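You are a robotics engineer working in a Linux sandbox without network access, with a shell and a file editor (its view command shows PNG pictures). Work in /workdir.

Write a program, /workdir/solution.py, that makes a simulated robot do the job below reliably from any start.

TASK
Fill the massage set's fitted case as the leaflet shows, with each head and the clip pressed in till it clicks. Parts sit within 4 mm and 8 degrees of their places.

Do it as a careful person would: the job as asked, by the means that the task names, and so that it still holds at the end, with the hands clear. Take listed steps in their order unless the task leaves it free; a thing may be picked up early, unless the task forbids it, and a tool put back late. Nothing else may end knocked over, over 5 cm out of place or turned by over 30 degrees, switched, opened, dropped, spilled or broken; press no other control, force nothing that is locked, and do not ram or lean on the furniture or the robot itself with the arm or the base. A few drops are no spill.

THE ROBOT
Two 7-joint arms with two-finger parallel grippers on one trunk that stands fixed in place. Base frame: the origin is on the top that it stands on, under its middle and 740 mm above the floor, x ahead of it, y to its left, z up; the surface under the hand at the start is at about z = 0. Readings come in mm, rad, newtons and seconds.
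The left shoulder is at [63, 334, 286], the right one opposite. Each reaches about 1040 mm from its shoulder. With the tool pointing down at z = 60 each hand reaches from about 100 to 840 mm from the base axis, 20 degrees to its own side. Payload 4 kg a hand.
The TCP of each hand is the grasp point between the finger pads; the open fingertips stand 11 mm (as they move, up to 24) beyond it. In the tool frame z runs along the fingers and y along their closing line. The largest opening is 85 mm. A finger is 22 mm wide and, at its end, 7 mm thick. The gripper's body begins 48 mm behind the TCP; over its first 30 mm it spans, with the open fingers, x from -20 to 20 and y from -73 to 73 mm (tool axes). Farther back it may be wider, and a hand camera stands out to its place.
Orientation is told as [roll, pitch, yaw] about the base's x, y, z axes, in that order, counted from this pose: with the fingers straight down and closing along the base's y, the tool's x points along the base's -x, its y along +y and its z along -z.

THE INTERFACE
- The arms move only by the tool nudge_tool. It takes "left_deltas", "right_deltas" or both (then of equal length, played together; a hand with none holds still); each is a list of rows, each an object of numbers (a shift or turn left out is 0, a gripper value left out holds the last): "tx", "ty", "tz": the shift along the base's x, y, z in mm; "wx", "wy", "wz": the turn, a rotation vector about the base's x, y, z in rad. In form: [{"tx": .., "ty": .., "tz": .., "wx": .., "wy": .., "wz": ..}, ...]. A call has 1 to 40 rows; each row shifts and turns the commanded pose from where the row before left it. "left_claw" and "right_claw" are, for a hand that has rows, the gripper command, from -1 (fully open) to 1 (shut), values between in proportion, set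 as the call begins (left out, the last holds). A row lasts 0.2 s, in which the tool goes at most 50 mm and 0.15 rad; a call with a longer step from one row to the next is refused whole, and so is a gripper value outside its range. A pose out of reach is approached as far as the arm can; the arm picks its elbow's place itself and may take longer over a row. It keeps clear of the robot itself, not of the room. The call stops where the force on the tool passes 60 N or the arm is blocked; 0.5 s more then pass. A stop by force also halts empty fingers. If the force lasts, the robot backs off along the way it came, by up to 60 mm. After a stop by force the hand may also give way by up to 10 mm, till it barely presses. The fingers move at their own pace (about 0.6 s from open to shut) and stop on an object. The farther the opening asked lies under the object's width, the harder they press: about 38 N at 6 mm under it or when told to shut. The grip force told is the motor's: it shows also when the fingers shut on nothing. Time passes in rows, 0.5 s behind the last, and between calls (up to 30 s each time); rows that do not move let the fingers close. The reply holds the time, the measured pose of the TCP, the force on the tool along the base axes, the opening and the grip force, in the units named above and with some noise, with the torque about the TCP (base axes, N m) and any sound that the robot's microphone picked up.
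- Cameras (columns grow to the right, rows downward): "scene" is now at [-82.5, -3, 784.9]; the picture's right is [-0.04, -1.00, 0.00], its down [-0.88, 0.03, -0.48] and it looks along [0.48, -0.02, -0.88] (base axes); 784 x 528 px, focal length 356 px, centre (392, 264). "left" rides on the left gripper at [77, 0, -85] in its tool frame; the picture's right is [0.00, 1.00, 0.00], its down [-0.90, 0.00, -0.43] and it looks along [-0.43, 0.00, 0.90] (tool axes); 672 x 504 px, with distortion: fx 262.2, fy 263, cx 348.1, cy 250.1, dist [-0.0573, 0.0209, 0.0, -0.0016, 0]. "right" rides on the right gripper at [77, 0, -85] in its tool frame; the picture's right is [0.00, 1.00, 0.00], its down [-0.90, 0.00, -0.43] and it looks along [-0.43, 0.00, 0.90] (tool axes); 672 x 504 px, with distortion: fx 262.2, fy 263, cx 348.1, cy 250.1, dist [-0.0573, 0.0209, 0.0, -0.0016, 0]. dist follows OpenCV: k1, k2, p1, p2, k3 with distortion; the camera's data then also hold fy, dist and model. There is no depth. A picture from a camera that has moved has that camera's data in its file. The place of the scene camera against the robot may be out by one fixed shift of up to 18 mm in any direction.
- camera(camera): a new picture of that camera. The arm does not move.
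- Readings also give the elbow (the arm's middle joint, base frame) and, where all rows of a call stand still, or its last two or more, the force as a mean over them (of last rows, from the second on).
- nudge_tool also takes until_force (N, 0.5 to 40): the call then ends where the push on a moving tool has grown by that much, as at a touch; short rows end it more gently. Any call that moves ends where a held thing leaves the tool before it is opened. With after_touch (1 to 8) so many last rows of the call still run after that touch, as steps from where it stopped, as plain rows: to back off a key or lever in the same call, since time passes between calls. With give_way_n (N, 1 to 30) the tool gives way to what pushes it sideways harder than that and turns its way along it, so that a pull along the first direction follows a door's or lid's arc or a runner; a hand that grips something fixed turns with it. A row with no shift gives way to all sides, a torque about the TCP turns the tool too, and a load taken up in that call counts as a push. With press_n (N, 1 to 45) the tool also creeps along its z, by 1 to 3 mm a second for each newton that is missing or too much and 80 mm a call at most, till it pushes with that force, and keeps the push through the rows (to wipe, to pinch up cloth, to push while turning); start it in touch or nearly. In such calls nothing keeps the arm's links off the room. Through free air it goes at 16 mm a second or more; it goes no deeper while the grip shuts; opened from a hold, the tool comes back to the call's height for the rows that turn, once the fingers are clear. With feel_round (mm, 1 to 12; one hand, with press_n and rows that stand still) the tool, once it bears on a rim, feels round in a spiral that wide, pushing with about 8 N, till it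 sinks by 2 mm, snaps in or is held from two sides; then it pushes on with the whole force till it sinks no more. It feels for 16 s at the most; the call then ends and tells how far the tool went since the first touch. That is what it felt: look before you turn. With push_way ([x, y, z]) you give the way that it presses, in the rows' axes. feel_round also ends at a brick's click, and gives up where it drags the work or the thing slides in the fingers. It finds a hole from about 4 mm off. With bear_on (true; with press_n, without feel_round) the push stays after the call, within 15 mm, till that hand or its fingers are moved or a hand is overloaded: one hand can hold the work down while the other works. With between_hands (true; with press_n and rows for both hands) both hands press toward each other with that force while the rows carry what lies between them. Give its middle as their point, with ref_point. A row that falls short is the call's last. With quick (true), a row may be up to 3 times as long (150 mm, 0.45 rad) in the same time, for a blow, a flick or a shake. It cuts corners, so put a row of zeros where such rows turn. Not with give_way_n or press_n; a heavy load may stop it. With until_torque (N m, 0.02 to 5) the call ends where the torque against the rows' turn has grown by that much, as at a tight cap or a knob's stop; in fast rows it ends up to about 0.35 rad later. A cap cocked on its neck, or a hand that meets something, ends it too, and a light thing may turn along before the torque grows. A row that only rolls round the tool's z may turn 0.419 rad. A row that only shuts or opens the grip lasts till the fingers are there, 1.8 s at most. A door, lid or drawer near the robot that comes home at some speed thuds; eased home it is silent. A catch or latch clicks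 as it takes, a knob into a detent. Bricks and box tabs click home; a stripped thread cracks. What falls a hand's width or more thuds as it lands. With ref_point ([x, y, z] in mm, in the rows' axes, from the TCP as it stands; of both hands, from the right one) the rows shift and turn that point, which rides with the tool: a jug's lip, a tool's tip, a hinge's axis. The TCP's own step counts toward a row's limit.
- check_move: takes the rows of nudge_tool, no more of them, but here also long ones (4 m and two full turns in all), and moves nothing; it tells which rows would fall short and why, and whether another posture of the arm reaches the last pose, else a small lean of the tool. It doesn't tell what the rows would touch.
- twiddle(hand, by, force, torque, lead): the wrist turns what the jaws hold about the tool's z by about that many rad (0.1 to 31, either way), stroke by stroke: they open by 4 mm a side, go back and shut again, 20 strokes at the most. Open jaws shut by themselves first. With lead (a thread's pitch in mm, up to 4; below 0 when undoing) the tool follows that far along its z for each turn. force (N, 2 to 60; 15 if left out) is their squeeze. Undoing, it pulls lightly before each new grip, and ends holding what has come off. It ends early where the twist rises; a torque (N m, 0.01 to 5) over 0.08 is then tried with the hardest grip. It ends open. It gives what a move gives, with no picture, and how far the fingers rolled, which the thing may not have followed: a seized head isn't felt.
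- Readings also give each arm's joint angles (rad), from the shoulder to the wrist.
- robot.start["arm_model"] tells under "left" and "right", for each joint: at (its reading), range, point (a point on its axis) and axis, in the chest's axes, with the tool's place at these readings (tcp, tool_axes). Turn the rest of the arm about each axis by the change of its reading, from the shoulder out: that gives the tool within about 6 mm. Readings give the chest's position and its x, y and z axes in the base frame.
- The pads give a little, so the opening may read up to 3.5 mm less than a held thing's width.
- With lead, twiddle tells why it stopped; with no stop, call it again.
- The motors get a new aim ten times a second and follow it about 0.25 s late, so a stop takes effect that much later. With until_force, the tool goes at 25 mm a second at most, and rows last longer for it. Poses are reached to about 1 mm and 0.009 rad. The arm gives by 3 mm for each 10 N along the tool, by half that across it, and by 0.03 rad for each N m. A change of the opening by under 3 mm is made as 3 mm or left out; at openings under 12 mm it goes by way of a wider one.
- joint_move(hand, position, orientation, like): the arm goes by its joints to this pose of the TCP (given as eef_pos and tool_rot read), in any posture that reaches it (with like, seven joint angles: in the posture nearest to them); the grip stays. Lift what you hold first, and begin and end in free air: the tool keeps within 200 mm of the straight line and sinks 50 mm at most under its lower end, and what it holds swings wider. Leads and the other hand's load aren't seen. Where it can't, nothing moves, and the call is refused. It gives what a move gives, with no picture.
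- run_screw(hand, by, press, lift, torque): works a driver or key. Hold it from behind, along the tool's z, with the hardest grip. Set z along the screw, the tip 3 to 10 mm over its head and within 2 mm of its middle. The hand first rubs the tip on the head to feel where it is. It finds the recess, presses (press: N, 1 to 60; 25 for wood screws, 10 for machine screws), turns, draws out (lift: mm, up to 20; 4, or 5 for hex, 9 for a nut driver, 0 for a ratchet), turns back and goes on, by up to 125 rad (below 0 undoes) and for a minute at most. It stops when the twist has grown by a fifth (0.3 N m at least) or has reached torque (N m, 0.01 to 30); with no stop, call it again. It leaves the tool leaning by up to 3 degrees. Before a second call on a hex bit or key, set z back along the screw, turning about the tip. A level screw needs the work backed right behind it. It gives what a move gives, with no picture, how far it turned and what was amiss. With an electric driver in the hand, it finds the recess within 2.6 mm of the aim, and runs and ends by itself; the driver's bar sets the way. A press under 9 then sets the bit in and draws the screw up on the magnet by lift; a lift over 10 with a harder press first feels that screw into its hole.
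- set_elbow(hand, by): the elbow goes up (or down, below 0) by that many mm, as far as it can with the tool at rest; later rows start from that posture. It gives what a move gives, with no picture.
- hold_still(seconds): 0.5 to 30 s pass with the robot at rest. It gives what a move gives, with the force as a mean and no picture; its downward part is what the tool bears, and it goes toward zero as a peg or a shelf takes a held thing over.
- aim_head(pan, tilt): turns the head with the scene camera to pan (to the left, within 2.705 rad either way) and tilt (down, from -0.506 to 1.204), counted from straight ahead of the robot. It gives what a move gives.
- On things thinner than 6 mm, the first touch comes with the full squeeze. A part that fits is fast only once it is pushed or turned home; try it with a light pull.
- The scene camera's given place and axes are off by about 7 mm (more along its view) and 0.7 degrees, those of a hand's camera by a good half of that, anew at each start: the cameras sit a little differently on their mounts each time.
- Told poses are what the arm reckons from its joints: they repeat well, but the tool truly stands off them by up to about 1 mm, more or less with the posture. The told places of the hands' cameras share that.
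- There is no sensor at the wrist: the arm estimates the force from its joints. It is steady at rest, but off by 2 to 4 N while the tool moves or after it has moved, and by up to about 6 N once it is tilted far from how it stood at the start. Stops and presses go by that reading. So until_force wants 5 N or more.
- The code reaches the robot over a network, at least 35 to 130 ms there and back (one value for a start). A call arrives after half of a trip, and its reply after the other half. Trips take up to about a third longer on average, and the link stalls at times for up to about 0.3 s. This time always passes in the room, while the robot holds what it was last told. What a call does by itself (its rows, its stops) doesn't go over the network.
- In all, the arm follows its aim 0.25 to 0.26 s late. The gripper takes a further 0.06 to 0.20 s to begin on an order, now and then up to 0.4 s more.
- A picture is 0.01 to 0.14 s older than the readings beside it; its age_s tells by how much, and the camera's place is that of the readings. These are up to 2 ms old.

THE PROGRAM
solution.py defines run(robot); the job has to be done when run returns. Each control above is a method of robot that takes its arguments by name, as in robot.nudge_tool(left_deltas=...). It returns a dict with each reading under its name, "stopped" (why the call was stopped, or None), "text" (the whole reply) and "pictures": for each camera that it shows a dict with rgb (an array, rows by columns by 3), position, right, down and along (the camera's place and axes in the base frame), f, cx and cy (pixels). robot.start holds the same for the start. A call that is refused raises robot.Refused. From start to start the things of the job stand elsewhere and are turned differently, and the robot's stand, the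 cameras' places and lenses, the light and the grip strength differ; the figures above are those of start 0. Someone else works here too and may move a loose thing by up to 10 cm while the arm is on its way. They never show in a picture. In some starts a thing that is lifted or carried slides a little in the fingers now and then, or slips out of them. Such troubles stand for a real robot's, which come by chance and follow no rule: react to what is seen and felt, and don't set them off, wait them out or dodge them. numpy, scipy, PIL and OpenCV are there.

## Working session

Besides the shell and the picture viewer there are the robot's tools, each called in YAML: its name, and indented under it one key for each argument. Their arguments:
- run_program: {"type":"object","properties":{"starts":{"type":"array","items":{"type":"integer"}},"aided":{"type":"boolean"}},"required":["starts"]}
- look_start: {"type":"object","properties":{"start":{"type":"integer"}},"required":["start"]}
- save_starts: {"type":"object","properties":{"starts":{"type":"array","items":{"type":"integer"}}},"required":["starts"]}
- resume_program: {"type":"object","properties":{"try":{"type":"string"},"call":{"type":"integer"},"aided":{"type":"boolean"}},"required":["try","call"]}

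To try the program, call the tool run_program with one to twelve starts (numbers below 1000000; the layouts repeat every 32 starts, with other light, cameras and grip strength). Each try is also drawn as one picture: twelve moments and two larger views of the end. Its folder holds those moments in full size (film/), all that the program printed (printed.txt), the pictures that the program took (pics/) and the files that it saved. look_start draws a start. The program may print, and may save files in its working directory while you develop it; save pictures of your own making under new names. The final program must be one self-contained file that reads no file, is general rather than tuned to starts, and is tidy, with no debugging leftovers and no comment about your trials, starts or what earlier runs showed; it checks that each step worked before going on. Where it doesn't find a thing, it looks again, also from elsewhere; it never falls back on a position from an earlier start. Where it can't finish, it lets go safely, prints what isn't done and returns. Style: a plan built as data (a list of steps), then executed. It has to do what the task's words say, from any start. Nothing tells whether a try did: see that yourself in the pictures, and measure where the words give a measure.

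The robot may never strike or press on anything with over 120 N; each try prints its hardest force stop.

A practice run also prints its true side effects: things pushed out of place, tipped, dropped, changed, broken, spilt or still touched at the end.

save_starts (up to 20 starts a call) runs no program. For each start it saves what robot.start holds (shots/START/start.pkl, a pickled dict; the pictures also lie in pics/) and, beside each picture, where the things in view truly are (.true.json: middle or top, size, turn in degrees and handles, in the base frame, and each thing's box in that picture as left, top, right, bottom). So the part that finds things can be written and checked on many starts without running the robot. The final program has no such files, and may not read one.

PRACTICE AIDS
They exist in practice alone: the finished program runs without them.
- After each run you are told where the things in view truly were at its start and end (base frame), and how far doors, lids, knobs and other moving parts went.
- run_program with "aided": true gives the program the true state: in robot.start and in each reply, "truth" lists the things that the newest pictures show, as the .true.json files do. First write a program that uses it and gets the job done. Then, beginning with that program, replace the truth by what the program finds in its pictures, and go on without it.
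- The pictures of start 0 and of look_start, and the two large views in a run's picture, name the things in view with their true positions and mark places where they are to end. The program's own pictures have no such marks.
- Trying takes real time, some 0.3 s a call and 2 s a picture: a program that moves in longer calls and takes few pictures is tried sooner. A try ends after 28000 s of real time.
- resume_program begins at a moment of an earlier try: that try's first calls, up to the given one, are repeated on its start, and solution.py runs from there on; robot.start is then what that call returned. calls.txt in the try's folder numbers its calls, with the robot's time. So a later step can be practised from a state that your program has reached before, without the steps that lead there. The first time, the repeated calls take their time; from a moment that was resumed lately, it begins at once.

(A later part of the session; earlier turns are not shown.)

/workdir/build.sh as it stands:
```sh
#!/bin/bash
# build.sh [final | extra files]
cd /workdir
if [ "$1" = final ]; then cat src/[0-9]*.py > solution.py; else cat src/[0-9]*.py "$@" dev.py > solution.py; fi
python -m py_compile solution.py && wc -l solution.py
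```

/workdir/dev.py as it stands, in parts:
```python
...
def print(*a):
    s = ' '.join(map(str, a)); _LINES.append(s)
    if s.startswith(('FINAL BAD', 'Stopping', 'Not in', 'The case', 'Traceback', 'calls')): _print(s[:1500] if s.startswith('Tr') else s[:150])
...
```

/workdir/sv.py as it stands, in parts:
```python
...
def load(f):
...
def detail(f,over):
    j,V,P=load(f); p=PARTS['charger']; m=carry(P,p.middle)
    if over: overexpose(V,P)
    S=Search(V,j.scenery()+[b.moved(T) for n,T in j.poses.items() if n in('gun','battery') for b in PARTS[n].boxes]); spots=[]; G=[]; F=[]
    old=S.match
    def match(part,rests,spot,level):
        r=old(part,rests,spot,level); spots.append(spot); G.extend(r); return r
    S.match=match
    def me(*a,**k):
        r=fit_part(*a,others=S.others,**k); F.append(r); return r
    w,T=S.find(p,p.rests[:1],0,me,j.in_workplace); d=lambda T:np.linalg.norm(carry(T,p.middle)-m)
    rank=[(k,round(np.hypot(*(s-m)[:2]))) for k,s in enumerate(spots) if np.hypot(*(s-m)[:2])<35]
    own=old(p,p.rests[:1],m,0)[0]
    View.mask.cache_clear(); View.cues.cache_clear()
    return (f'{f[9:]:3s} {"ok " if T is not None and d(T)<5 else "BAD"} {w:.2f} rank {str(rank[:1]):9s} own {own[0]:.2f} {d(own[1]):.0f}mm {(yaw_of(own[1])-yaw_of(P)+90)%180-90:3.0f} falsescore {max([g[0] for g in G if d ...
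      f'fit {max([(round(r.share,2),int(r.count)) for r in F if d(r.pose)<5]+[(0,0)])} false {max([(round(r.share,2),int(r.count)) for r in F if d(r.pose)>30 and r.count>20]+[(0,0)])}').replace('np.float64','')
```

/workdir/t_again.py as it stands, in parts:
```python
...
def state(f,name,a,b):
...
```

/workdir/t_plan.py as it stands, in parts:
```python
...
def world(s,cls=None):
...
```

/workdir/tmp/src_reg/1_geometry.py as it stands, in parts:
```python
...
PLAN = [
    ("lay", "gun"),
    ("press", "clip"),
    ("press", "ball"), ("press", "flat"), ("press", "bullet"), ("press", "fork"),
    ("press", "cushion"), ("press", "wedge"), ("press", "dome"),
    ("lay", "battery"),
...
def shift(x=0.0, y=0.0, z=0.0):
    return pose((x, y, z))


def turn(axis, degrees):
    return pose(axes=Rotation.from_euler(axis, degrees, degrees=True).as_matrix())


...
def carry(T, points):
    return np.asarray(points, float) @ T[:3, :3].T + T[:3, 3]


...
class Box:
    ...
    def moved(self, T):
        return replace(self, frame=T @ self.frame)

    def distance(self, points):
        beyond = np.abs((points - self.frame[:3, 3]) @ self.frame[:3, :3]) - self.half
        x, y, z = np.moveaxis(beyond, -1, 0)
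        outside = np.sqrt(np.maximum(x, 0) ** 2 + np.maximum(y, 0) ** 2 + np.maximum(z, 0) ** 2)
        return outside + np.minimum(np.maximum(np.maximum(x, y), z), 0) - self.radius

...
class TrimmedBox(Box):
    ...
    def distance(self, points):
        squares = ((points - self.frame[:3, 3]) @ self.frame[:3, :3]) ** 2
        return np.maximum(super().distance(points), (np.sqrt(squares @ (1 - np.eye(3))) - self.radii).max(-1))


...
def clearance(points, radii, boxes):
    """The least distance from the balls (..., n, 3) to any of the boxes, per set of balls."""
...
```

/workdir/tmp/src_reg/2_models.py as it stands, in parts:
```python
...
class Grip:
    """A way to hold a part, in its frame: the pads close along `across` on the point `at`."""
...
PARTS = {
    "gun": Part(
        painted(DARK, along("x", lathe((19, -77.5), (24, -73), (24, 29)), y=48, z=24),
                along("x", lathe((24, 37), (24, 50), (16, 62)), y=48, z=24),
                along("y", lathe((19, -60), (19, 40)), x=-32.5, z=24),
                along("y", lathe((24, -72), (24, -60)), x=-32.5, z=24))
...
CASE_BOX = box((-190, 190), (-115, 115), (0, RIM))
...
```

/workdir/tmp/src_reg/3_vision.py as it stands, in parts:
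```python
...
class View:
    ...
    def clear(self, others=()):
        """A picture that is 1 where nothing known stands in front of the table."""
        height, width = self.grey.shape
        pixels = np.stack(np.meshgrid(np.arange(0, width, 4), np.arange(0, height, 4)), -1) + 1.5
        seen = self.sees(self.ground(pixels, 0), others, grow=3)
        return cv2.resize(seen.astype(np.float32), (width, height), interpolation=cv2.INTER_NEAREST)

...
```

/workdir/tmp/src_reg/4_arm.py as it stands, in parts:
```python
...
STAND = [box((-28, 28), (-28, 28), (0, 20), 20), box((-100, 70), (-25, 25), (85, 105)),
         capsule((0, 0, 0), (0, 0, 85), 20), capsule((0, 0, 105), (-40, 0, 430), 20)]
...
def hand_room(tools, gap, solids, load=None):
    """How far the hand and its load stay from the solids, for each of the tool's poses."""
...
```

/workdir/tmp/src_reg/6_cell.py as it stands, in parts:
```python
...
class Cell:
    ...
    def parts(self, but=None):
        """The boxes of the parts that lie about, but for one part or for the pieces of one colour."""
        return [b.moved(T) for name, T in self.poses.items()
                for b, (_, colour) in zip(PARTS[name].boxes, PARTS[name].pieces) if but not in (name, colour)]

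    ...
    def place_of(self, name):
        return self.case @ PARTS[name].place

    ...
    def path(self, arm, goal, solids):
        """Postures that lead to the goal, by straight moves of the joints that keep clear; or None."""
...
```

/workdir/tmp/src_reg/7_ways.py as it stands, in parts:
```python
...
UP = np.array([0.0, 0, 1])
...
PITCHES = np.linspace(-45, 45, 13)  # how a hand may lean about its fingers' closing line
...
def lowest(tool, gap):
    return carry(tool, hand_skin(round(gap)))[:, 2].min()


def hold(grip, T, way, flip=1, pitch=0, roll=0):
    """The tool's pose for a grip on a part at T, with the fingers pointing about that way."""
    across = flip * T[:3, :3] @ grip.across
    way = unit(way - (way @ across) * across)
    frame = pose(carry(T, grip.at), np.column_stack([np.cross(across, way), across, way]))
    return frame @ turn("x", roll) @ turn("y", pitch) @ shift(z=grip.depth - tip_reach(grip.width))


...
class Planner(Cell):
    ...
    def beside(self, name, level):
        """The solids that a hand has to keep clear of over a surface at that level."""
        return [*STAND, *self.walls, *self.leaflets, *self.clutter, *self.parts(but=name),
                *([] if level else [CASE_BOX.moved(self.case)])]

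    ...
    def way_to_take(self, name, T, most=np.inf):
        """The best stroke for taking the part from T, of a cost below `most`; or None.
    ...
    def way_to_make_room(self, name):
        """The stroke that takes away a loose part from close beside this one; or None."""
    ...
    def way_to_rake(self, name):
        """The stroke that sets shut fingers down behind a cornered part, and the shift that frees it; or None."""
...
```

View /workdir/tmp/a.png

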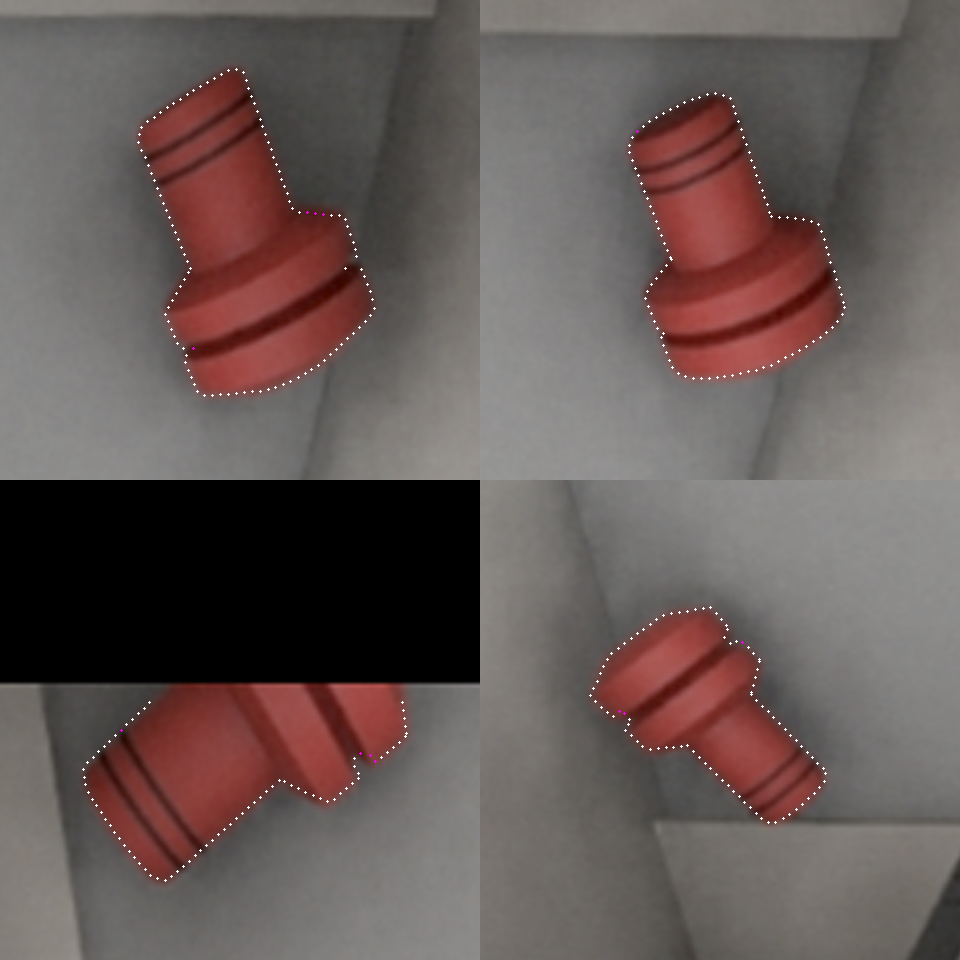

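```bash
cd /workdir && cat src/2_models.py && cat src/4_arm.py
```

```text
# ---------------------------------------------------------------------------- the things

RIM, FOAM_TOP, FLOOR = 30.0, 28.0, 12.0  # the heights of the case's rim, its foam and its pockets' floors
# A piece's colour is a hue in degrees, DARK or WHITE. A METAL piece shows only by its outline,
# and a PLAIN one is not looked for.
DARK, WHITE, METAL, PLAIN = "dark", "white", "metal", "plain"
UPRIGHT, ON_ITS_SIDE, ON_EDGE, UPSIDE_DOWN = np.eye(4), turn("y", 90), turn("x", 90), turn("y", 180)


def lathe(*profile):
    """The convex solid got by turning the (radius, z) pairs about z."""
    a = np.linspace(0, 2 * np.pi, 32, endpoint=False)
    return np.vstack([np.c_[r * np.cos(a), r * np.sin(a), np.full(len(a), z)] for r, z in profile])


def block(x, y, z, rounding=0.0):
    corners = np.array(list(product(x, y, z)), float)
    if not rounding:
        return corners
    outward = np.sign(corners - corners.mean(0))
    ways = unit(np.array([w for w in product((0, 1, 2), repeat=3) if any(w)], float))
    return (corners[:, None] + rounding * outward[:, None] * (ways - 1)).reshape(-1, 3)


def painted(colour, *solids):
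    return [(solid, colour) for solid in solids]


@dataclass
class Grip:
    """A way to hold a part, in its frame: the pads close along `across` on the point `at`."""
    at: tuple
    across: tuple
    width: float
    depth: float  # how far the fingertips reach past that point
    rolls: bool = False  # round there, so that the fingers may come from any side
    cost: float = 0  # for a grip that is only second best
    askew: bool = False  # the pads don't meet the part squarely, so it may turn between them


@dataclass
class Part:
    """A part in its own frame: z points up as it sits in the case, from its lowest point."""
    pieces: list  # convex solids with their colours, the most telling one first
    place: np.ndarray  # in the case's frame
    turns: int  # how many turns about z look the same; 0 if it is round
    top_grips: list  # from above when it is upright
    side_grips: list = field(default_factory=list)  # when it lies on its side
    rests: list = field(default_factory=lambda: [UPRIGHT])  # how it can lie, the usual way first
    tops: list = field(default_factory=list)  # where a fingertip feels whether it is right down

    def __post_init__(self):
        self.cloud = np.vstack([solid for solid, _ in self.pieces])
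        self.middle = (self.cloud.min(0) + self.cloud.max(0)) / 2
        self.size = np.linalg.norm(self.cloud - self.middle, axis=1).max()
        self.boxes = [box_around(solid) for solid, _ in self.pieces]
        self.skin = np.vstack([b.skin(14) for b in self.boxes])
        self.leans = [turn("y", 35), turn("x", 35)] + [turn("y", 135)] * bool(self.side_grips)  # after a fall
        self.dark = self.pieces[0][1] == DARK  # it hardly shows in its pocket
        self.colours = list(dict.fromkeys(c for _, c in self.pieces if c not in (METAL, PLAIN)))

    def resting(self, xy, yaw, rest, level=0.0):
        """Its pose with the middle over xy, lying on a surface at that level."""
        T = turn("z", yaw) @ rest @ pose(-self.middle)
        return shift(xy[0], xy[1], level - carry(T, self.cloud)[:, 2].min()) @ T

    def alike(self, T):
        """The poses that look the same as T."""
        n = self.turns or 8
        return [T @ turn("z", 360 * k / n) for k in range(n)]


def head(hole, colour, tilt, width, solids, breadth=None):
    """A head that is round, or else `width` thick and `breadth` wide; it lies tilted by `tilt`."""
    stem = lathe((8.6, 0), (10, 1.4), (10, 31))
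    length = max(solid[:, 2].max() for solid in solids)
    return Part(painted(colour, stem, *solids), shift(-153 + 51 * hole, 82, FLOOR) @ turn("z", 90),
                turns=2 if breadth else 0,
                top_grips=[Grip((0, 0, 44), (1, 0, 0), width, 14)],
                side_grips=[Grip((0, 0, 10), (0, 1, 0), 20, 11, rolls=True),
                            Grip((0, 0, 10), (1, 0, 0), 20, 11, rolls=True),
                            Grip((0, 0, 43), (0, 1, 0), breadth or width, 9, rolls=not breadth, cost=5),
                            Grip((0, 0, length / 2), (0, 0, 1), length, 9, cost=6)],
                rests=[turn("y", 90 - tilt), UPRIGHT, ON_EDGE if breadth else UPSIDE_DOWN])


def along(axis, solid, x=0, y=0, z=0):
    """A turned solid laid along x or y."""
    return carry(shift(x, y, z) @ (turn("y", 90) if axis == "x" else turn("x", -90)), solid)


PRONG = lathe((6, 38), (6, 59), (2.8, 66))
PARTS = {
    "gun": Part(
        painted(DARK, along("x", lathe((19, -77.5), (24, -73), (24, 29)), y=48, z=24),
                along("x", lathe((24, 37), (24, 50), (16, 62)), y=48, z=24),
                along("y", lathe((19, -60), (19, 40)), x=-32.5, z=24),
                along("y", lathe((24, -72), (24, -60)), x=-32.5, z=24))
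        + painted(94, along("x", lathe((24, 29), (24, 37)), y=48, z=24))
        + painted(METAL, along("x", lathe((12, 62), (12, 77.5)), y=48, z=24)),
        shift(-80.7, -28, FLOOR), 1,  # 1 mm back, as only its rear end is tapered
        top_grips=[Grip((-32.5, 7, 24), (1, 0, 0), 38, 5, rolls=True),
                   Grip((3, 48, 24), (0, 1, 0), 48, 5, rolls=True)],
        tops=[(-60, 48, 48), (45, 48, 48), (-32.5, -66, 48)]),
    "clip": Part(
        painted(178, block((-10, 10), (-41, 41), (45, 54)), block((-10, 10), (-41, -33), (0, 54)),
                block((-10, 10), (33, 41), (0, 54))),
        shift(-112.1, -45, FLOOR) @ turn("z", 90), 2,
        top_grips=[Grip((0, 0, 50), (1, 0, 0), 20, 3)],
        side_grips=[Grip((0, -37, 16), (0, 1, 0), 8, 7), Grip((0, 37, 16), (0, 1, 0), 8, 7),
                    Grip((0, 0, 49.5), (0, 0, 1), 9, 7, cost=1),
                    Grip((0, -37, 16), (1, 0, 0), 20, 7, cost=1), Grip((0, 37, 16), (1, 0, 0), 20, 7, cost=1)],
        rests=[ON_ITS_SIDE, UPRIGHT, UPSIDE_DOWN, ON_EDGE]),
    "ball": head(0, DARK, 12, 38, [lathe(*[(19 * np.sin(a), 47 - 19 * np.cos(a))
                                           for a in np.linspace(0.1, 3.1, 18)])]),
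    "flat": head(1, 218, 12, 36, [lathe((11, 30), (18, 37), (18, 50), (16, 52))]),
    "bullet": head(2, 23, 0, 24, [lathe((12, 30), (12, 46), (10.7, 53), (8, 60), (2, 68))]),
    "fork": head(3, 103, -2.5, 18, [block((-9, 9), (-18, 18), (30, 44), 4), PRONG + (0, 12, 0),
                                    PRONG - (0, 12, 0)], breadth=36),
    "cushion": head(4, 2, 0, 35, [lathe((11, 30), (17.5, 35), (17.5, 42)), lathe((15, 42), (15, 46)),
                                  lathe((17.5, 46), (17.5, 53), (8, 58))]),
    "wedge": head(5, 46, 0, 22, [np.vstack([block((-11, 11), (-11, 11), (30, 30)),
                                            block((-11, 11), (-17, 17), (36, 47)),
                                            block((-2, 2), (-17, 17), (66, 66))])], breadth=34),
    "dome": head(6, 270, 9, 30, [lathe((11, 30), (15, 34), (15, 44), (7, 51))]),
    "battery": Part(
        painted(DARK, block((-17.25, 17.25), (-46, 46), (0, 35), 6)), shift(41, -49, FLOOR), 2,
        top_grips=[Grip((0, y, 27), (1, 0, 0), 35, 8, cost=abs(y) / 6) for y in (0, -20, 20)],
        tops=[(0, -33, 35), (0, 33, 35)]),
    "charger": Part(
        painted(WHITE, block((-22.5, 22.5), (-14.5, 14.5), (0, 45), 3))
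        + painted(METAL, *[lathe((2, 45), (2, 64)) + (x, 0, 0) for x in (-9.5, 9.5)]),
        shift(125, -78, FLOOR), 2,
        top_grips=[Grip((0, 0, 35), (0, 1, 0), 29, 12), Grip((0, 0, 35), (1, 0, 0), 45, 12)],
        side_grips=[Grip((0, 0, 9), (0, 1, 0), 29, 9), Grip((0, 0, 9), (1, 0, 0), 45, 9)],
        rests=[UPRIGHT, ON_EDGE, ON_ITS_SIDE], tops=[(0, 0, 64)]),
    "bottle": Part(
        painted(25, lathe((16, 43), (16, 47), (10, 59)), lathe((16, 0), (16, 13)))
        + painted(DARK, lathe((9.7, 59), (9.7, 75))) + painted(PLAIN, lathe((16, 13), (16, 43))),
        shift(125, -5, FLOOR), 0,
        top_grips=[Grip((0, 0, 38), (1, 0, 0), 32, 14)],
        side_grips=[Grip((0, 0, 10), (0, 1, 0), 32, 10, rolls=True)],
        rests=[UPRIGHT, ON_ITS_SIDE], tops=[(0, 0, 75)]),
}


def rectangle(x, y, width, height):
    return np.array([(-1, -1), (1, -1), (1, 1), (-1, 1)]) * (width / 2, height / 2) + (x, y)


def circle(x, y, radius):
    a = np.linspace(0, 2 * np.pi, 24, endpoint=False)
    return np.c_[x + radius * np.cos(a), y + radius * np.sin(a)]


# The light foam's outline and its dark pockets, in the case's frame.
FOAM = rectangle(0, 0, 372, 222)
POCKETS = [circle(-153 + 51 * k, 82, 10.4) for k in range(7)] + [
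    np.array([(-159, -5.5), (-137.7, -5.5), (-137.7, -101.6), (-86.6, -101.6), (-86.6, -5.5),
              (-0.5, -5.5), (-0.5, 45.6), (-159, 45.6)]),
    rectangle(41, -49.1, 38.2, 95.2), rectangle(125.1, -78.1, 48.1, 32), circle(125.1, -5, 17.2),
    rectangle(-149.2, -45.1, 9.2, 21.2), rectangle(-75.1, -45.1, 9.2, 21.2)]
CASE_BOX = box((-190, 190), (-115, 115), (0, RIM))
CASE_DARKS = [box(*zip(patch.min(0), patch.max(0)), (FOAM_TOP - 1, FOAM_TOP))
              for patch in (*POCKETS[:7], POCKETS[7][1:5], POCKETS[7][[0, 6]], *POCKETS[8:])]
CASE_DARKS += [box((s * 186, s * 190), (-115, 115), (0, RIM)) for s in (-1, 1)]
CASE_DARKS += [box((-190, 190), (s * 111, s * 115), (0, RIM)) for s in (-1, 1)]


def foam_edges():
    """Points on the foam's edges, and the ways from them into the foam."""
    points, ways = [], []
    for corners, side in [(FOAM, -1)] + [(pocket, 1) for pocket in POCKETS]:
        for a, b in zip(corners, np.roll(corners, -1, 0)):
            length = np.linalg.norm(b - a)
            shares = np.linspace(3 / length, 1 - 3 / length, int(length / 6) + 1) if length > 7 else [0.5]
            for share in shares:
                points.append((*(a + share * (b - a)), FOAM_TOP))
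                ways.append((side * (b[1] - a[1]) / length, side * (a[0] - b[0]) / length, 0))
    return np.array(points), np.array(ways)


FOAM_EDGES = foam_edges()

# A leaflet's face leans back from its foot, which lies along y; its stand is behind it.
LEAN = turn("y", 27)
LEAFLET_BOX = box((0, 130), (-212, 212), (0, 300)).moved(LEAN)
_RUN = np.linspace(-0.92, 0.92, 16)
LEAFLET_EDGES = (
    carry(LEAN, [(0, 210 * y, 148.5 * (1 + z)) for t in _RUN for y, z in ((t, -1), (t, 1), (-1, t), (1, t))]),
    carry(LEAN, [(0, 0, 1), (0, 0, -1), (0, 1, 0), (0, -1, 0)] * len(_RUN)))


# ---------------------------------------------------------------------------- the arms

DOWN = pose(axes=np.diag([-1.0, 1, -1]))  # the tool pointing straight down
OPEN, EMPTY = 85, 1.5  # the gaps between open fingers, and below which shut ones hold nothing
STAND = [box((-28, 28), (-28, 28), (0, 20), 20), box((-100, 70), (-25, 25), (85, 105)),
         capsule((0, 0, 0), (0, 0, 85), 20), capsule((0, 0, 105), (-40, 0, 430), 20)]
STAND += [b for y in (-332, 332) for b in (capsule((60, y, 0), (60, y, 286), 48),
                                           capsule((60, y, 285), (60, y, 287), 68))]


def tip_reach(gap):
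    """How far the fingertips stand beyond the TCP at that opening."""
    return min(24.0, np.sqrt(57.15 ** 2 - (gap / 2 - 4.9) ** 2) - 32.04)


@lru_cache(None)
def hand_boxes(gap):
    """The hand in the tool's frame: the four boxes of the fingers' ends come first."""
    tip, half = tip_reach(gap), gap / 2
    layers = [(11, half, half + 7, tip - 37.5, tip), (9, half + 7, half + 13, tip - 40, tip - 7),
              (18, half + 1, half + 34, tip - 58, tip - 36), (18, 20, 72, -92, tip - 50)]
    return [box((-x, x), (s * a, s * b), (low, high)) for x, a, b, low, high in layers for s in (-1, 1)] + [
        box((-20, 20), (-42, 42), (-112, -48)), box((66, 102), (-15, 15), (-116, -76)),
        box((37, 75), (-15, 15), (-125, -100)), box((35, 88), (-46, 46), (-168, -122)),
        box((-57, -35), (-20, 20), (-122, -83))]


@lru_cache(None)
def hand_skin(gap):
    return np.vstack([b.skin(11 if k < 4 else 22) for k, b in enumerate(hand_boxes(gap))])


@dataclass
class Load:
    """A held part and its pose in the tool's frame."""
    name: str
    pose: np.ndarray
    width: float
    askew: bool = False  # held anyhow, only to be laid down
    misses: tuple = ()  # the tool's poses at which it did not go in

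    def boxes(self, tool):
        return [b.moved(tool @ self.pose) for b in PARTS[self.name].boxes]


class Arm:
    """One arm's kinematics, and its state as last read."""

    def __init__(self, side, start):
        model, chest = start["arm_model"][side], np.array(start["chest position"])
        self.side, self.sign = side, 1 if side == "left" else -1
        self.zero = np.array(model["at"])
        self.low, self.high = np.array(model["range"]).T
        self.points, self.axes = np.array(model["point"]) + chest, unit(np.array(model["axis"]))
        self.crosses = np.array([np.cross(np.eye(3), axis) for axis in self.axes])
        self.home = pose(np.array(model["tcp"]) + chest, squared_up(np.array(model["tool_axes"]).T))
        self.load = None
        self.passed = []  # the postures from which it has set out
        self.read(start)
        self.aim = self.tool  # the commanded pose
        self.mount = inverse(self.tool) @ camera_pose(start["pictures"][side])

    def read(self, reply):
        axes = Rotation.from_euler("xyz", reply[f"{self.side}_tool_rot"]).as_matrix()
        self.tool = pose(reply[f"{self.side}_eef_pos"], axes) @ DOWN
        self.joints = np.array(reply[f"{self.side}_joint angles"])
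        self.gap = float(reply[f"{self.side}_finger_gap"])

    def has_slipped(self):
        return bool(self.load) and self.gap < max(self.load.width - 5, EMPTY)

    def forward(self, joints):
        """For rows of joint angles: the tool's poses, and the joints' places and axes."""
        T = np.tile(np.eye(4), (len(joints), 1, 1))
        R, offset = T[:, :3, :3].copy(), T[:, :3, 3].copy()
        points, axes = np.zeros((2, len(joints), 7, 3))
        for k, cross in enumerate(self.crosses):
            points[:, k], axes[:, k] = R @ self.points[k] + offset, R @ self.axes[k]
            angle = (joints[:, k] - self.zero[k])[:, None, None]
            R = R @ (np.eye(3) + np.sin(angle) * cross + (1 - np.cos(angle)) * (cross @ cross))
            offset = points[:, k] - R @ self.points[k]
        T[:, :3, :3], T[:, :3, 3] = R, offset
        return T @ self.home, points, axes

    def solve(self, target, joints, hold_swivel=False):
        """Moves each row of joint angles till the tool is at the target; tells which get there."""
        for _ in range(25):
            tools, points, axes = self.forward(joints)
            turns = Rotation.from_matrix(target[:3, :3] @ tools[:, :3, :3].transpose(0, 2, 1)).as_rotvec()
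            miss = np.c_[(target[:3, 3] - tools[:, :3, 3]) / 400, turns]
            if np.abs(miss).max() < 5e-4:
                break
            J = np.concatenate([np.cross(axes, tools[:, None, :3, 3] - points) / 400, axes], 2)
            J[:, 2] *= not hold_swivel
            step = (J @ np.linalg.solve(J.transpose(0, 2, 1) @ J + 1e-4 * np.eye(6), miss[..., None]))[..., 0]
            joints = joints + step / np.maximum(np.abs(step).max(1, keepdims=True) / 0.6, 1)
        return joints, np.abs(miss).max(1) < 2e-3

    def postures(self, target):
        """Joint angles with the elbow up that put the tool at the target."""
        wrist = carry(target, (0, 0, -309)) - self.points[1]
        swivels = np.array([0, -0.4, 0.4, -0.8, 0.8, -1.25, 1.25])
        bearing = -np.arctan2(wrist[1], wrist[0])
        seeds = np.array([(bearing - 0.7 * s, 0.4, s, 1.6, 0, 1.1, 0) for s in swivels])
        left = target[:3, :3].T @ self.forward(seeds)[0][:, :3, :3]
        seeds[:, 6] -= np.arctan2(left[:, 1, 0] - left[:, 0, 1], left[:, 0, 0] + left[:, 1, 1])
        joints, there = self.solve(target, seeds, hold_swivel=True)
        joints = (joints + np.pi) % (2 * np.pi) - np.pi
        return joints[there & (self.leeway(joints) > 0.06) & (joints[:, 1] > -0.9)]

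    def leeway(self, joints):
        """How far the joints are from their limits."""
        return np.minimum(joints - self.low, self.high - joints).min(-1)

    def links(self, joints):
        """The tool's poses, and the links as (ends, other ends, radius)."""
        tools, points, axes = self.forward(joints)
        shoulder, elbow, wrist = points[:, 1], points[:, 3], points[:, 5]
        return tools, [(0.6 * shoulder + 0.4 * elbow, elbow, 48), (elbow, wrist, 44),
                       (elbow - 20 * axes[:, 3], elbow + 20 * axes[:, 3], 48),
                       (wrist - 10 * axes[:, 5], wrist + 10 * axes[:, 5], 42),
                       (wrist, (tools @ (0, 0, -135, 1))[:, :3], 38)]

    def boxes(self, joints=None, gap=None, load=None):
        """The arm as it stands, or as it would with those joints, opening and load."""
        if joints is None:
            joints, gap, load = self.joints, self.gap, self.load
        tools, links = self.links(joints[None])
        tool = self.tool if joints is self.joints else tools[0]
        return ([capsule(a[0], b[0], radius) for a, b, radius in links]
                + [capsule(self.points[1], links[0][0][0], 48)]
                + [b.moved(tool) for b in hand_boxes(round(gap))] + (load.boxes(tool) if load else []))

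    def room(self, joints, solids):
        """How far the links stay from the solids, for each row of joint angles."""
        links = self.links(joints)[1]
        counts = [int(np.linalg.norm(a[0] - b[0]) / 35) + 2 for a, b, _ in links]
        balls = [np.linspace(a, b, n, axis=1) for (a, b, _), n in zip(links, counts)]
        return clearance(np.concatenate(balls, 1), np.repeat([r for _, _, r in links], counts), solids)


def hand_room(tools, gap, solids, load=None):
    """How far the hand and its load stay from the solids, for each of the tool's poses."""
    skin = hand_skin(round(gap))
    if load:
        skin = np.vstack([skin, carry(load.pose, PARTS[load.name].skin)])
    tools = np.asarray(tools)
    return clearance(skin @ tools[:, :3, :3].transpose(0, 2, 1) + tools[:, None, :3, 3], 0, solids)
```

```bash
cd /workdir && cat t_mc.py; cat src/1_geometry.py | sed -n 1,60p; grep -l "is not where it was" runs/*/printed.txt | wc -l; ls runs | wc -l
```

```text
from t_plan import *
rng=np.random.default_rng(int(sys.argv[1])); n_each=int(sys.argv[2]); tot=0; bad=0
for s in map(int,sys.argv[3:]):
    R,c=world(s); base=dict(c.poses); order=[n for _,n in PLAN]
    for _ in range(n_each):
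        n=order[rng.integers(12)]
        if n not in base: continue
        c.poses={k:(c.place_of(k) if order.index(k)<order.index(n) else v) for k,v in base.items()}
        p=PARTS[n]; sol=c.beside(n,0)
        for _ in range(1000):
            xy=rng.uniform((60,-450),(680,700)); T=p.resting(xy,rng.uniform(0,360),p.rests[0])
            r=clearance(carry(T,p.skin),0,sol)
            if 8<r<35 and min(np.hypot(*(xy-(0,0))),2000)<760: break
        c.poses[n]=T; t=time.time(); st=c.way_to_take(n,T); tot+=1
        if not st:
            groups={'stand':STAND,'walls':c.walls,'leaf':c.leaflets,'clutter':c.clutter,'case':[CASE_BOX.moved(c.case)],'parts':c.parts(n)}
            near={k:round(float(clearance(carry(T,p.skin),0,g))) for k,g in groups.items()}
            rk=c.way_to_rake(n); bad+=1
            print(s,n,xy.round(),{k:v for k,v in near.items() if v<40},'RAKE' if rk else 'NONE',round(time.time()-t),flush=True)
print(bad,'of',tot)
"""Fills the massage set's fitted case in the leaflet's order.

Parts and case are found by fitting 3D models to the camera pictures. The gun, battery, charger
and bottle are laid in from above. The heads and the clip lie on their sides: one hand lifts them
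and passes them to the other, which holds them upright and presses them in till they click.
Lengths are in mm; poses are 4 x 4 matrices in the base frame unless named otherwise.
"""
import copy
import heapq
from contextlib import contextmanager, suppress
from dataclasses import dataclass, field, replace
from functools import lru_cache, partial
from itertools import product

import cv2
import numpy as np
from scipy.linalg import block_diag
from scipy.spatial.transform import Rotation

# The leaflet's steps; the heads of one step, and the last two parts, may come in any order.
PLAN = [
    ("lay", "gun"),
    ("press", "clip"),
    ("press", "ball"), ("press", "flat"), ("press", "bullet"), ("press", "fork"),
    ("press", "cushion"), ("press", "wedge"), ("press", "dome"),
    ("lay", "battery"),
    ("lay", "charger"), ("lay", "bottle"),
]


class Trouble(Exception):
    """A move did not go as planned; the step goes on from the new state."""


class DeadEnd(Exception):
    """A step can't be finished."""


# ---------------------------------------------------------------------------- geometry

def pose(position=(0, 0, 0), axes=np.eye(3)):
    T = np.eye(4)
    T[:3, :3], T[:3, 3] = axes, position
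    return T


def shift(x=0.0, y=0.0, z=0.0):
    return pose((x, y, z))


def turn(axis, degrees):
    return pose(axes=Rotation.from_euler(axis, degrees, degrees=True).as_matrix())


def twist(vector):
    """The pose that shifts by vector[:3] and turns by the rotation vector vector[3:]."""
    return pose(vector[:3], Rotation.from_rotvec(vector[3:]).as_matrix())


def untwist(T):
8
163
```

```bash
cd /workdir && cat t_plan.py | head -40; grep -H "is not where it was" runs/*/printed.txt | cut -c1-120
```

```text
from fake import *
def world(s,cls=None):
    R=Fake(start(s)); c=(cls or Planner)(R); V=[c.view(k,p) for k,p in R.start['pictures'].items()]; c.case=c.find_case_anew([v for v in V if v.camera=='scene'])[0]; c.take_bearings(V,0); T=truth(s)
    t=T['fitted case']; c.case=shift(*t['centre'][:2])@turn('z',t['yaw']); t=T['leaflet']; c.leaflets[0]=LEAFLET_BOX.moved(shift(*t['centre'][:2])@turn('z',t['yaw']+90)@shift(-96))
    ly=c.walls[1].frame[1,3]-c.walls[1].half[1]; bx=c.walls[0].frame[0,3]-c.walls[0].half[0]
    c.clutter=[box((bx-400,bx-345),(ly-1245,ly-1100),(0,90)),box((bx-505,bx-445),(ly-1400,ly-1095),(0,32))]
    for n,p in PARTS.items():
        t=tname(T,n)
        if t: c.poses[n]=p.resting(t['centre'],t['yaw']+OFF[n],p.rests[0])
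    return R,c
def lean(T): return round(angle_between(T[:3,2],-UP))
if __name__=='__main__':
  for s in map(int,sys.argv[1:]):
    R,c=world(s); out=[]; t0=time.time()
    for _,n in PLAN:
        if n not in c.poses: out.append(n+' -'); c.poses[n]=c.case@PARTS[n].place; continue
        o=n+' '
        for k in range(2):
            st=c.way_to_take(n,c.poses[n])
            if not st: o+='NOTAKE'+str(c.poses[n][:2,3].round()); break
            o+=f'{st.arm.side[0]}{lean(st.end)}({st.cost:.0f})'; arm,load=st.arm,st.load
            w=c.way_in(arm,load)
            if w: break
            m=c.way_across(arm,load)
            if m: o+='x'; break
            r=c.way_to_set_down(arm,load)
            if not r: o+='NORELAY'; break
            c.poses[n]=r.end@load.pose; o+='>'+str(c.poses[n][:2,3].round())
        c.poses[n]=c.case@PARTS[n].place; out.append(o)
    print(s,round(time.time()-t0),'s',' | '.join(out),flush=True)
runs/012_start2/printed.txt:gun: the gun is not where it was
runs/015_start0/printed.txt:battery: the battery is not where it was
runs/015_start3/printed.txt:gun: the gun is not where it was
runs/015_start4/printed.txt:battery: the battery is not where it was
runs/015_start4/printed.txt:battery: the battery is not where it was
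runs/015_start4/printed.txt:battery: the battery is not where it was
runs/015_start4/printed.txt:battery: the battery is not where it was
runs/015_start4/printed.txt:battery: the battery is not where it was
runs/015_start4/printed.txt:battery: the battery is not where it was
runs/015_start5/printed.txt:clip: the clip is not where it was
runs/015_start6/printed.txt:gun: the gun is not where it was
runs/030_start23/printed.txt:battery: the battery is not where it was
runs/030_start25/printed.txt:cushion: the cushion is not where it was
```

```bash
cd /workdir && grep -c "is not where it was" runs/0[23]*/dbg.txt runs/04*/dbg.txt 2>/dev/null | awk -F: '{n++; if($2>0)k++} END{print k" of "n}'; grep -H "is not where it was" runs/0[234]*/dbg.txt | cut -c1-100 | head -70; grep -n "=== cushion" -A6 runs/042_start9/dbg.txt | cut -c1-150
```

```text
41 of 108
runs/020_start32/dbg.txt:battery: the battery is not where it was
runs/020_start45/dbg.txt:bullet: the bullet is not where it was
runs/021_start37/dbg.txt:bullet: the bullet is not where it was
runs/021_start43/dbg.txt:wedge: the wedge is not where it was
runs/021_start52/dbg.txt:bullet: the bullet is not where it was
runs/022_start36/dbg.txt:clip: the clip is not where it was
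runs/022_start40/dbg.txt:ball: the ball is not where it was
runs/022_start41/dbg.txt:clip: the clip is not where it was
runs/023_start40/dbg.txt:ball: the ball is not where it was
runs/024_start72/dbg.txt:ball: the ball is not where it was
runs/025_start65/dbg.txt:wedge: the wedge is not where it was
runs/025_start67/dbg.txt:cushion: the cushion is not where it was
runs/025_start67/dbg.txt:charger: the charger is not where it was
runs/025_start67/dbg.txt:charger: the charger is not where it was
runs/025_start67/dbg.txt:charger: the charger is not where it was
runs/025_start70/dbg.txt:cushion: the cushion is not where it was
runs/025_start75/dbg.txt:bullet: the bullet is not where it was
runs/026_start68/dbg.txt:gun: the gun is not where it was
runs/026_start69/dbg.txt:clip: the clip is not where it was
runs/026_start71/dbg.txt:bullet: the bullet is not where it was
runs/028_start82/dbg.txt:bullet: the bullet is not where it was
runs/029_start77/dbg.txt:dome: the dome is not where it was
runs/031_start100/dbg.txt:fork: the fork is not where it was
runs/031_start55/dbg.txt:wedge: the wedge is not where it was
runs/031_start98/dbg.txt:clip: the clip is not where it was
runs/032_start101/dbg.txt:wedge: the wedge is not where it was
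runs/032_start57/dbg.txt:wedge: the wedge is not where it was
runs/032_start58/dbg.txt:clip: the clip is not where it was
runs/033_start103/dbg.txt:charger: the charger is not where it was
runs/034_start106/dbg.txt:clip: the clip is not where it was
runs/035_start111/dbg.txt:clip: the clip is not where it was
runs/035_start112/dbg.txt:gun: the gun is not where it was
runs/035_start113/dbg.txt:gun: the gun is not where it was
runs/036_start88/dbg.txt:fork: the fork is not where it was
runs/036_start88/dbg.txt:charger: the charger is not where it was
runs/036_start90/dbg.txt:fork: the fork is not where it was
runs/038_start118/dbg.txt:gun: the gun is not where it was
runs/038_start122/dbg.txt:fork: the fork is not where it was
runs/038_start128/dbg.txt:bullet: the bullet is not where it was
runs/039_start1/dbg.txt:charger: the charger is not where it was
runs/039_start1/dbg.txt:charger: the charger is not where it was
runs/039_start1/dbg.txt:charger: the charger is not where it was
runs/040_start1/dbg.txt:gun: the gun is not where it was
runs/040_start2/dbg.txt:clip: the clip is not where it was
runs/041_start7/dbg.txt:battery: the battery is not where it was
runs/042_start10/dbg.txt:bullet: the bullet is not where it was
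runs/042_start9/dbg.txt:cushion: the cushion is not where it was
124:[392 724s] ===== cushion
125-[392 724s] stroke right cushion at [ 683. -173.   30.] lean 8 w 20 cost 4.3
126-[394 732s]  refit (0.96 n112 1.0/0.4) [-0.3  0.6 -0.5]
127-cushion: the cushion is not where it was
128-[399 740s] FIND AGAIN cushion
129-[410 757s]  found [ 0.4  1.  -1.2] {'name': 'cushion head', 'centre': [708.0, -107.0, 18.0], 'size': [35.0, 35.0, 58.0], 'yaw': -146.0, 'tilt': 90
130-cushion: the cushion can't be taken from where it seems to lie
```

```bash
cd /workdir && ./build.sh >/dev/null; cat > tmp/mc2.py <<'EOF'
import sys,os; sys.path.insert(0,'/workdir')
from t_plan import *
import pickle
rng=np.random.default_rng(int(sys.argv[1])); n_each=int(sys.argv[2]); tot=0; tested=0; bad=[]
for s in map(int,sys.argv[3:]):
    R,c=world(s); base=dict(c.poses); order=[n for _,n in PLAN]
    for _ in range(n_each):
        n=order[rng.integers(12)]
        if n not in base: continue
        c.poses={k:(c.place_of(k) if order.index(k)<order.index(n) else v) for k,v in base.items()}
        p=PARTS[n]; sol=c.beside(n,0); m=carry(base[n],p.middle); c.awkward.clear()
        for _ in range(100):
            a=rng.uniform(0,2*np.pi); d=rng.uniform(50,100)
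            T=shift(*(m[:2]+d*np.array([np.cos(a),np.sin(a)])))@turn('z',rng.uniform(-40,40))@shift(*-m[:2])@base[n]
            r=clearance(carry(T,p.skin),0,sol)
            if r>1 and carry(T,p.middle)[0]>10: break
        else: continue
        tot+=1
        if clearance(carry(T,p.skin),0,[*STAND,*c.walls,*c.leaflets])>39 and r>12: continue
        tested+=1
        c.poses[n]=T; t=time.time(); st=c.way_to_take(n,T)
        if not st: c.awkward.add(n); st=c.way_to_take(n,T)
        if not st:
            groups={'stand':STAND,'walls':c.walls,'leaf':c.leaflets,'clutter':c.clutter,'case':[CASE_BOX.moved(c.case)],'parts':c.parts(n)}
            near={k:round(float(clearance(carry(T,p.skin),0,g))) for k,g in groups.items()}
            how='ROOM' if c.way_to_make_room(n) else 'RAKE' if c.way_to_rake(n) else 'NONE'
            bad.append((s,n,T,how))
            print(s,n,carry(T,p.middle)[:2].round(),{k:v for k,v in near.items() if v<40},how,round(time.time()-t),flush=True)
print(len(bad),'of',tot,'tested',tested); pickle.dump(bad,open(f'/workdir/tmp/mc2_{sys.argv[1]}.pkl','wb'))
EOF
(timeout 560 python tmp/mc2.py 1 30 0 2 4 6 8 10 12 14 16 18 20 > tmp/mc2_1.txt 2>&1 &) ; timeout 560 python tmp/mc2.py 2 30 1 3 5 7 9 11 13 15 17 19 21 > tmp/mc2_2.txt 2>&1; sleep 5; cat tmp/mc2_1.txt tmp/mc2_2.txt
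```

```text
0 battery [509. 395.] {'walls': 28} NONE 7
12 battery [574. 364.] {'leaf': 2} RAKE 4
3 battery [490. 694.] {'walls': 13} RAKE 3
1 of 330 tested 58
```

```bash
cd /workdir && sleep 20; cat tmp/mc2_1.txt; cat > tmp/g10.py <<'EOF'
import sys,os; sys.path.insert(0,'/workdir')
from t_again import *
f,name,a,b='042_start9','cushion',410,421
fn=f'/workdir/tmp/st2_{f}_{name}.pkl'
j,V,t=state(f,name,a,a); T=pickle.load(open(fn,'rb'))
p=PARTS[name]; j.poses[name]=T
np.set_printoptions(precision=2,suppress=True)
solids=j.beside(name,0); own=[b.moved(T) for b in p.boxes]
res=[]
for gi,grip in enumerate(p.side_grips):
  for yaw in range(0,180,15):
    across=turn('z',yaw)[:3,0]@T[:3,:3]
    piece=np.argmin([b.distance(np.array(grip.at)) for b in p.boxes])
    span=(p.pieces[piece][0]-grip.at)@across
    g=Grip(grip.at+across*(span.min()+span.max())/2,across,np.ptp(span),7,askew=True)
    for flip,pitch,roll in product((1,-1),PITCHES,(-45,-30,-15,0,15,30,45)):
        tool=hold(g,T,-UP,flip,pitch,roll)
        if lowest(tool,g.width+8)<1: continue
        r=hand_room([tool],g.width+8,solids)[0]
        if r>-3: res.append((round(r,1),gi,yaw,flip,pitch,roll,round(g.width),round(hand_room([tool],g.width+20,own)[0],1)))
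res.sort(key=lambda r:-r[0]); print(len(res))
for r in res[:25]: print(r)
print([r for r in res if r[5]==0][:10])
EOF
timeout 300 python tmp/g10.py | sed 's/np.float64//g'
```

```text
0 battery [509. 395.] {'walls': 28} NONE 7
12 battery [574. 364.] {'leaf': 2} RAKE 4
2
((-2.3), 2, 120, 1, (-45.0), 0, 6, (-8.5))
((-2.3), 2, 120, -1, (45.0), 0, 6, (-8.5))
[((-2.3), 2, 120, 1, (-45.0), 0, 6, (-8.5)), ((-2.3), 2, 120, -1, (45.0), 0, 6, (-8.5))]
```

```bash
cd /workdir && pkill -f mc2.py; ./build.sh; cat build.sh d.sh b.sh
```

```text
2163 solution.py
#!/bin/bash
# build.sh [final | extra files]
cd /workdir
if [ "$1" = final ]; then cat src/[0-9]*.py > solution.py; else cat src/[0-9]*.py "$@" dev.py > solution.py; fi
python -m py_compile solution.py && wc -l solution.py
#!/bin/bash
for d in /workdir/runs/$1_start*; do echo "== ${d##*_}"; grep "DROPPED\|DEAD\|^[a-z]*: \|FINAL\|Trace" $d/dbg.txt | grep -v "slipped out of the fingers\|over its pocket" | sed 's/; the commanded.*//' | cut -c1-${2:-130} | uniq -c | cut -c6-; done
#!/bin/bash
python /workdir/brief.py "$@" | grep -v "^   [a-z]*\[[0-9]*: [LR][0-9]* x \(refused \)\?[LR][0-9]* \(refused \)\?\(snap \)\?b[0-9.]* \(round[^ ]* \)\?\(snap \)\?p24$" | grep -v "^   calls"
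```

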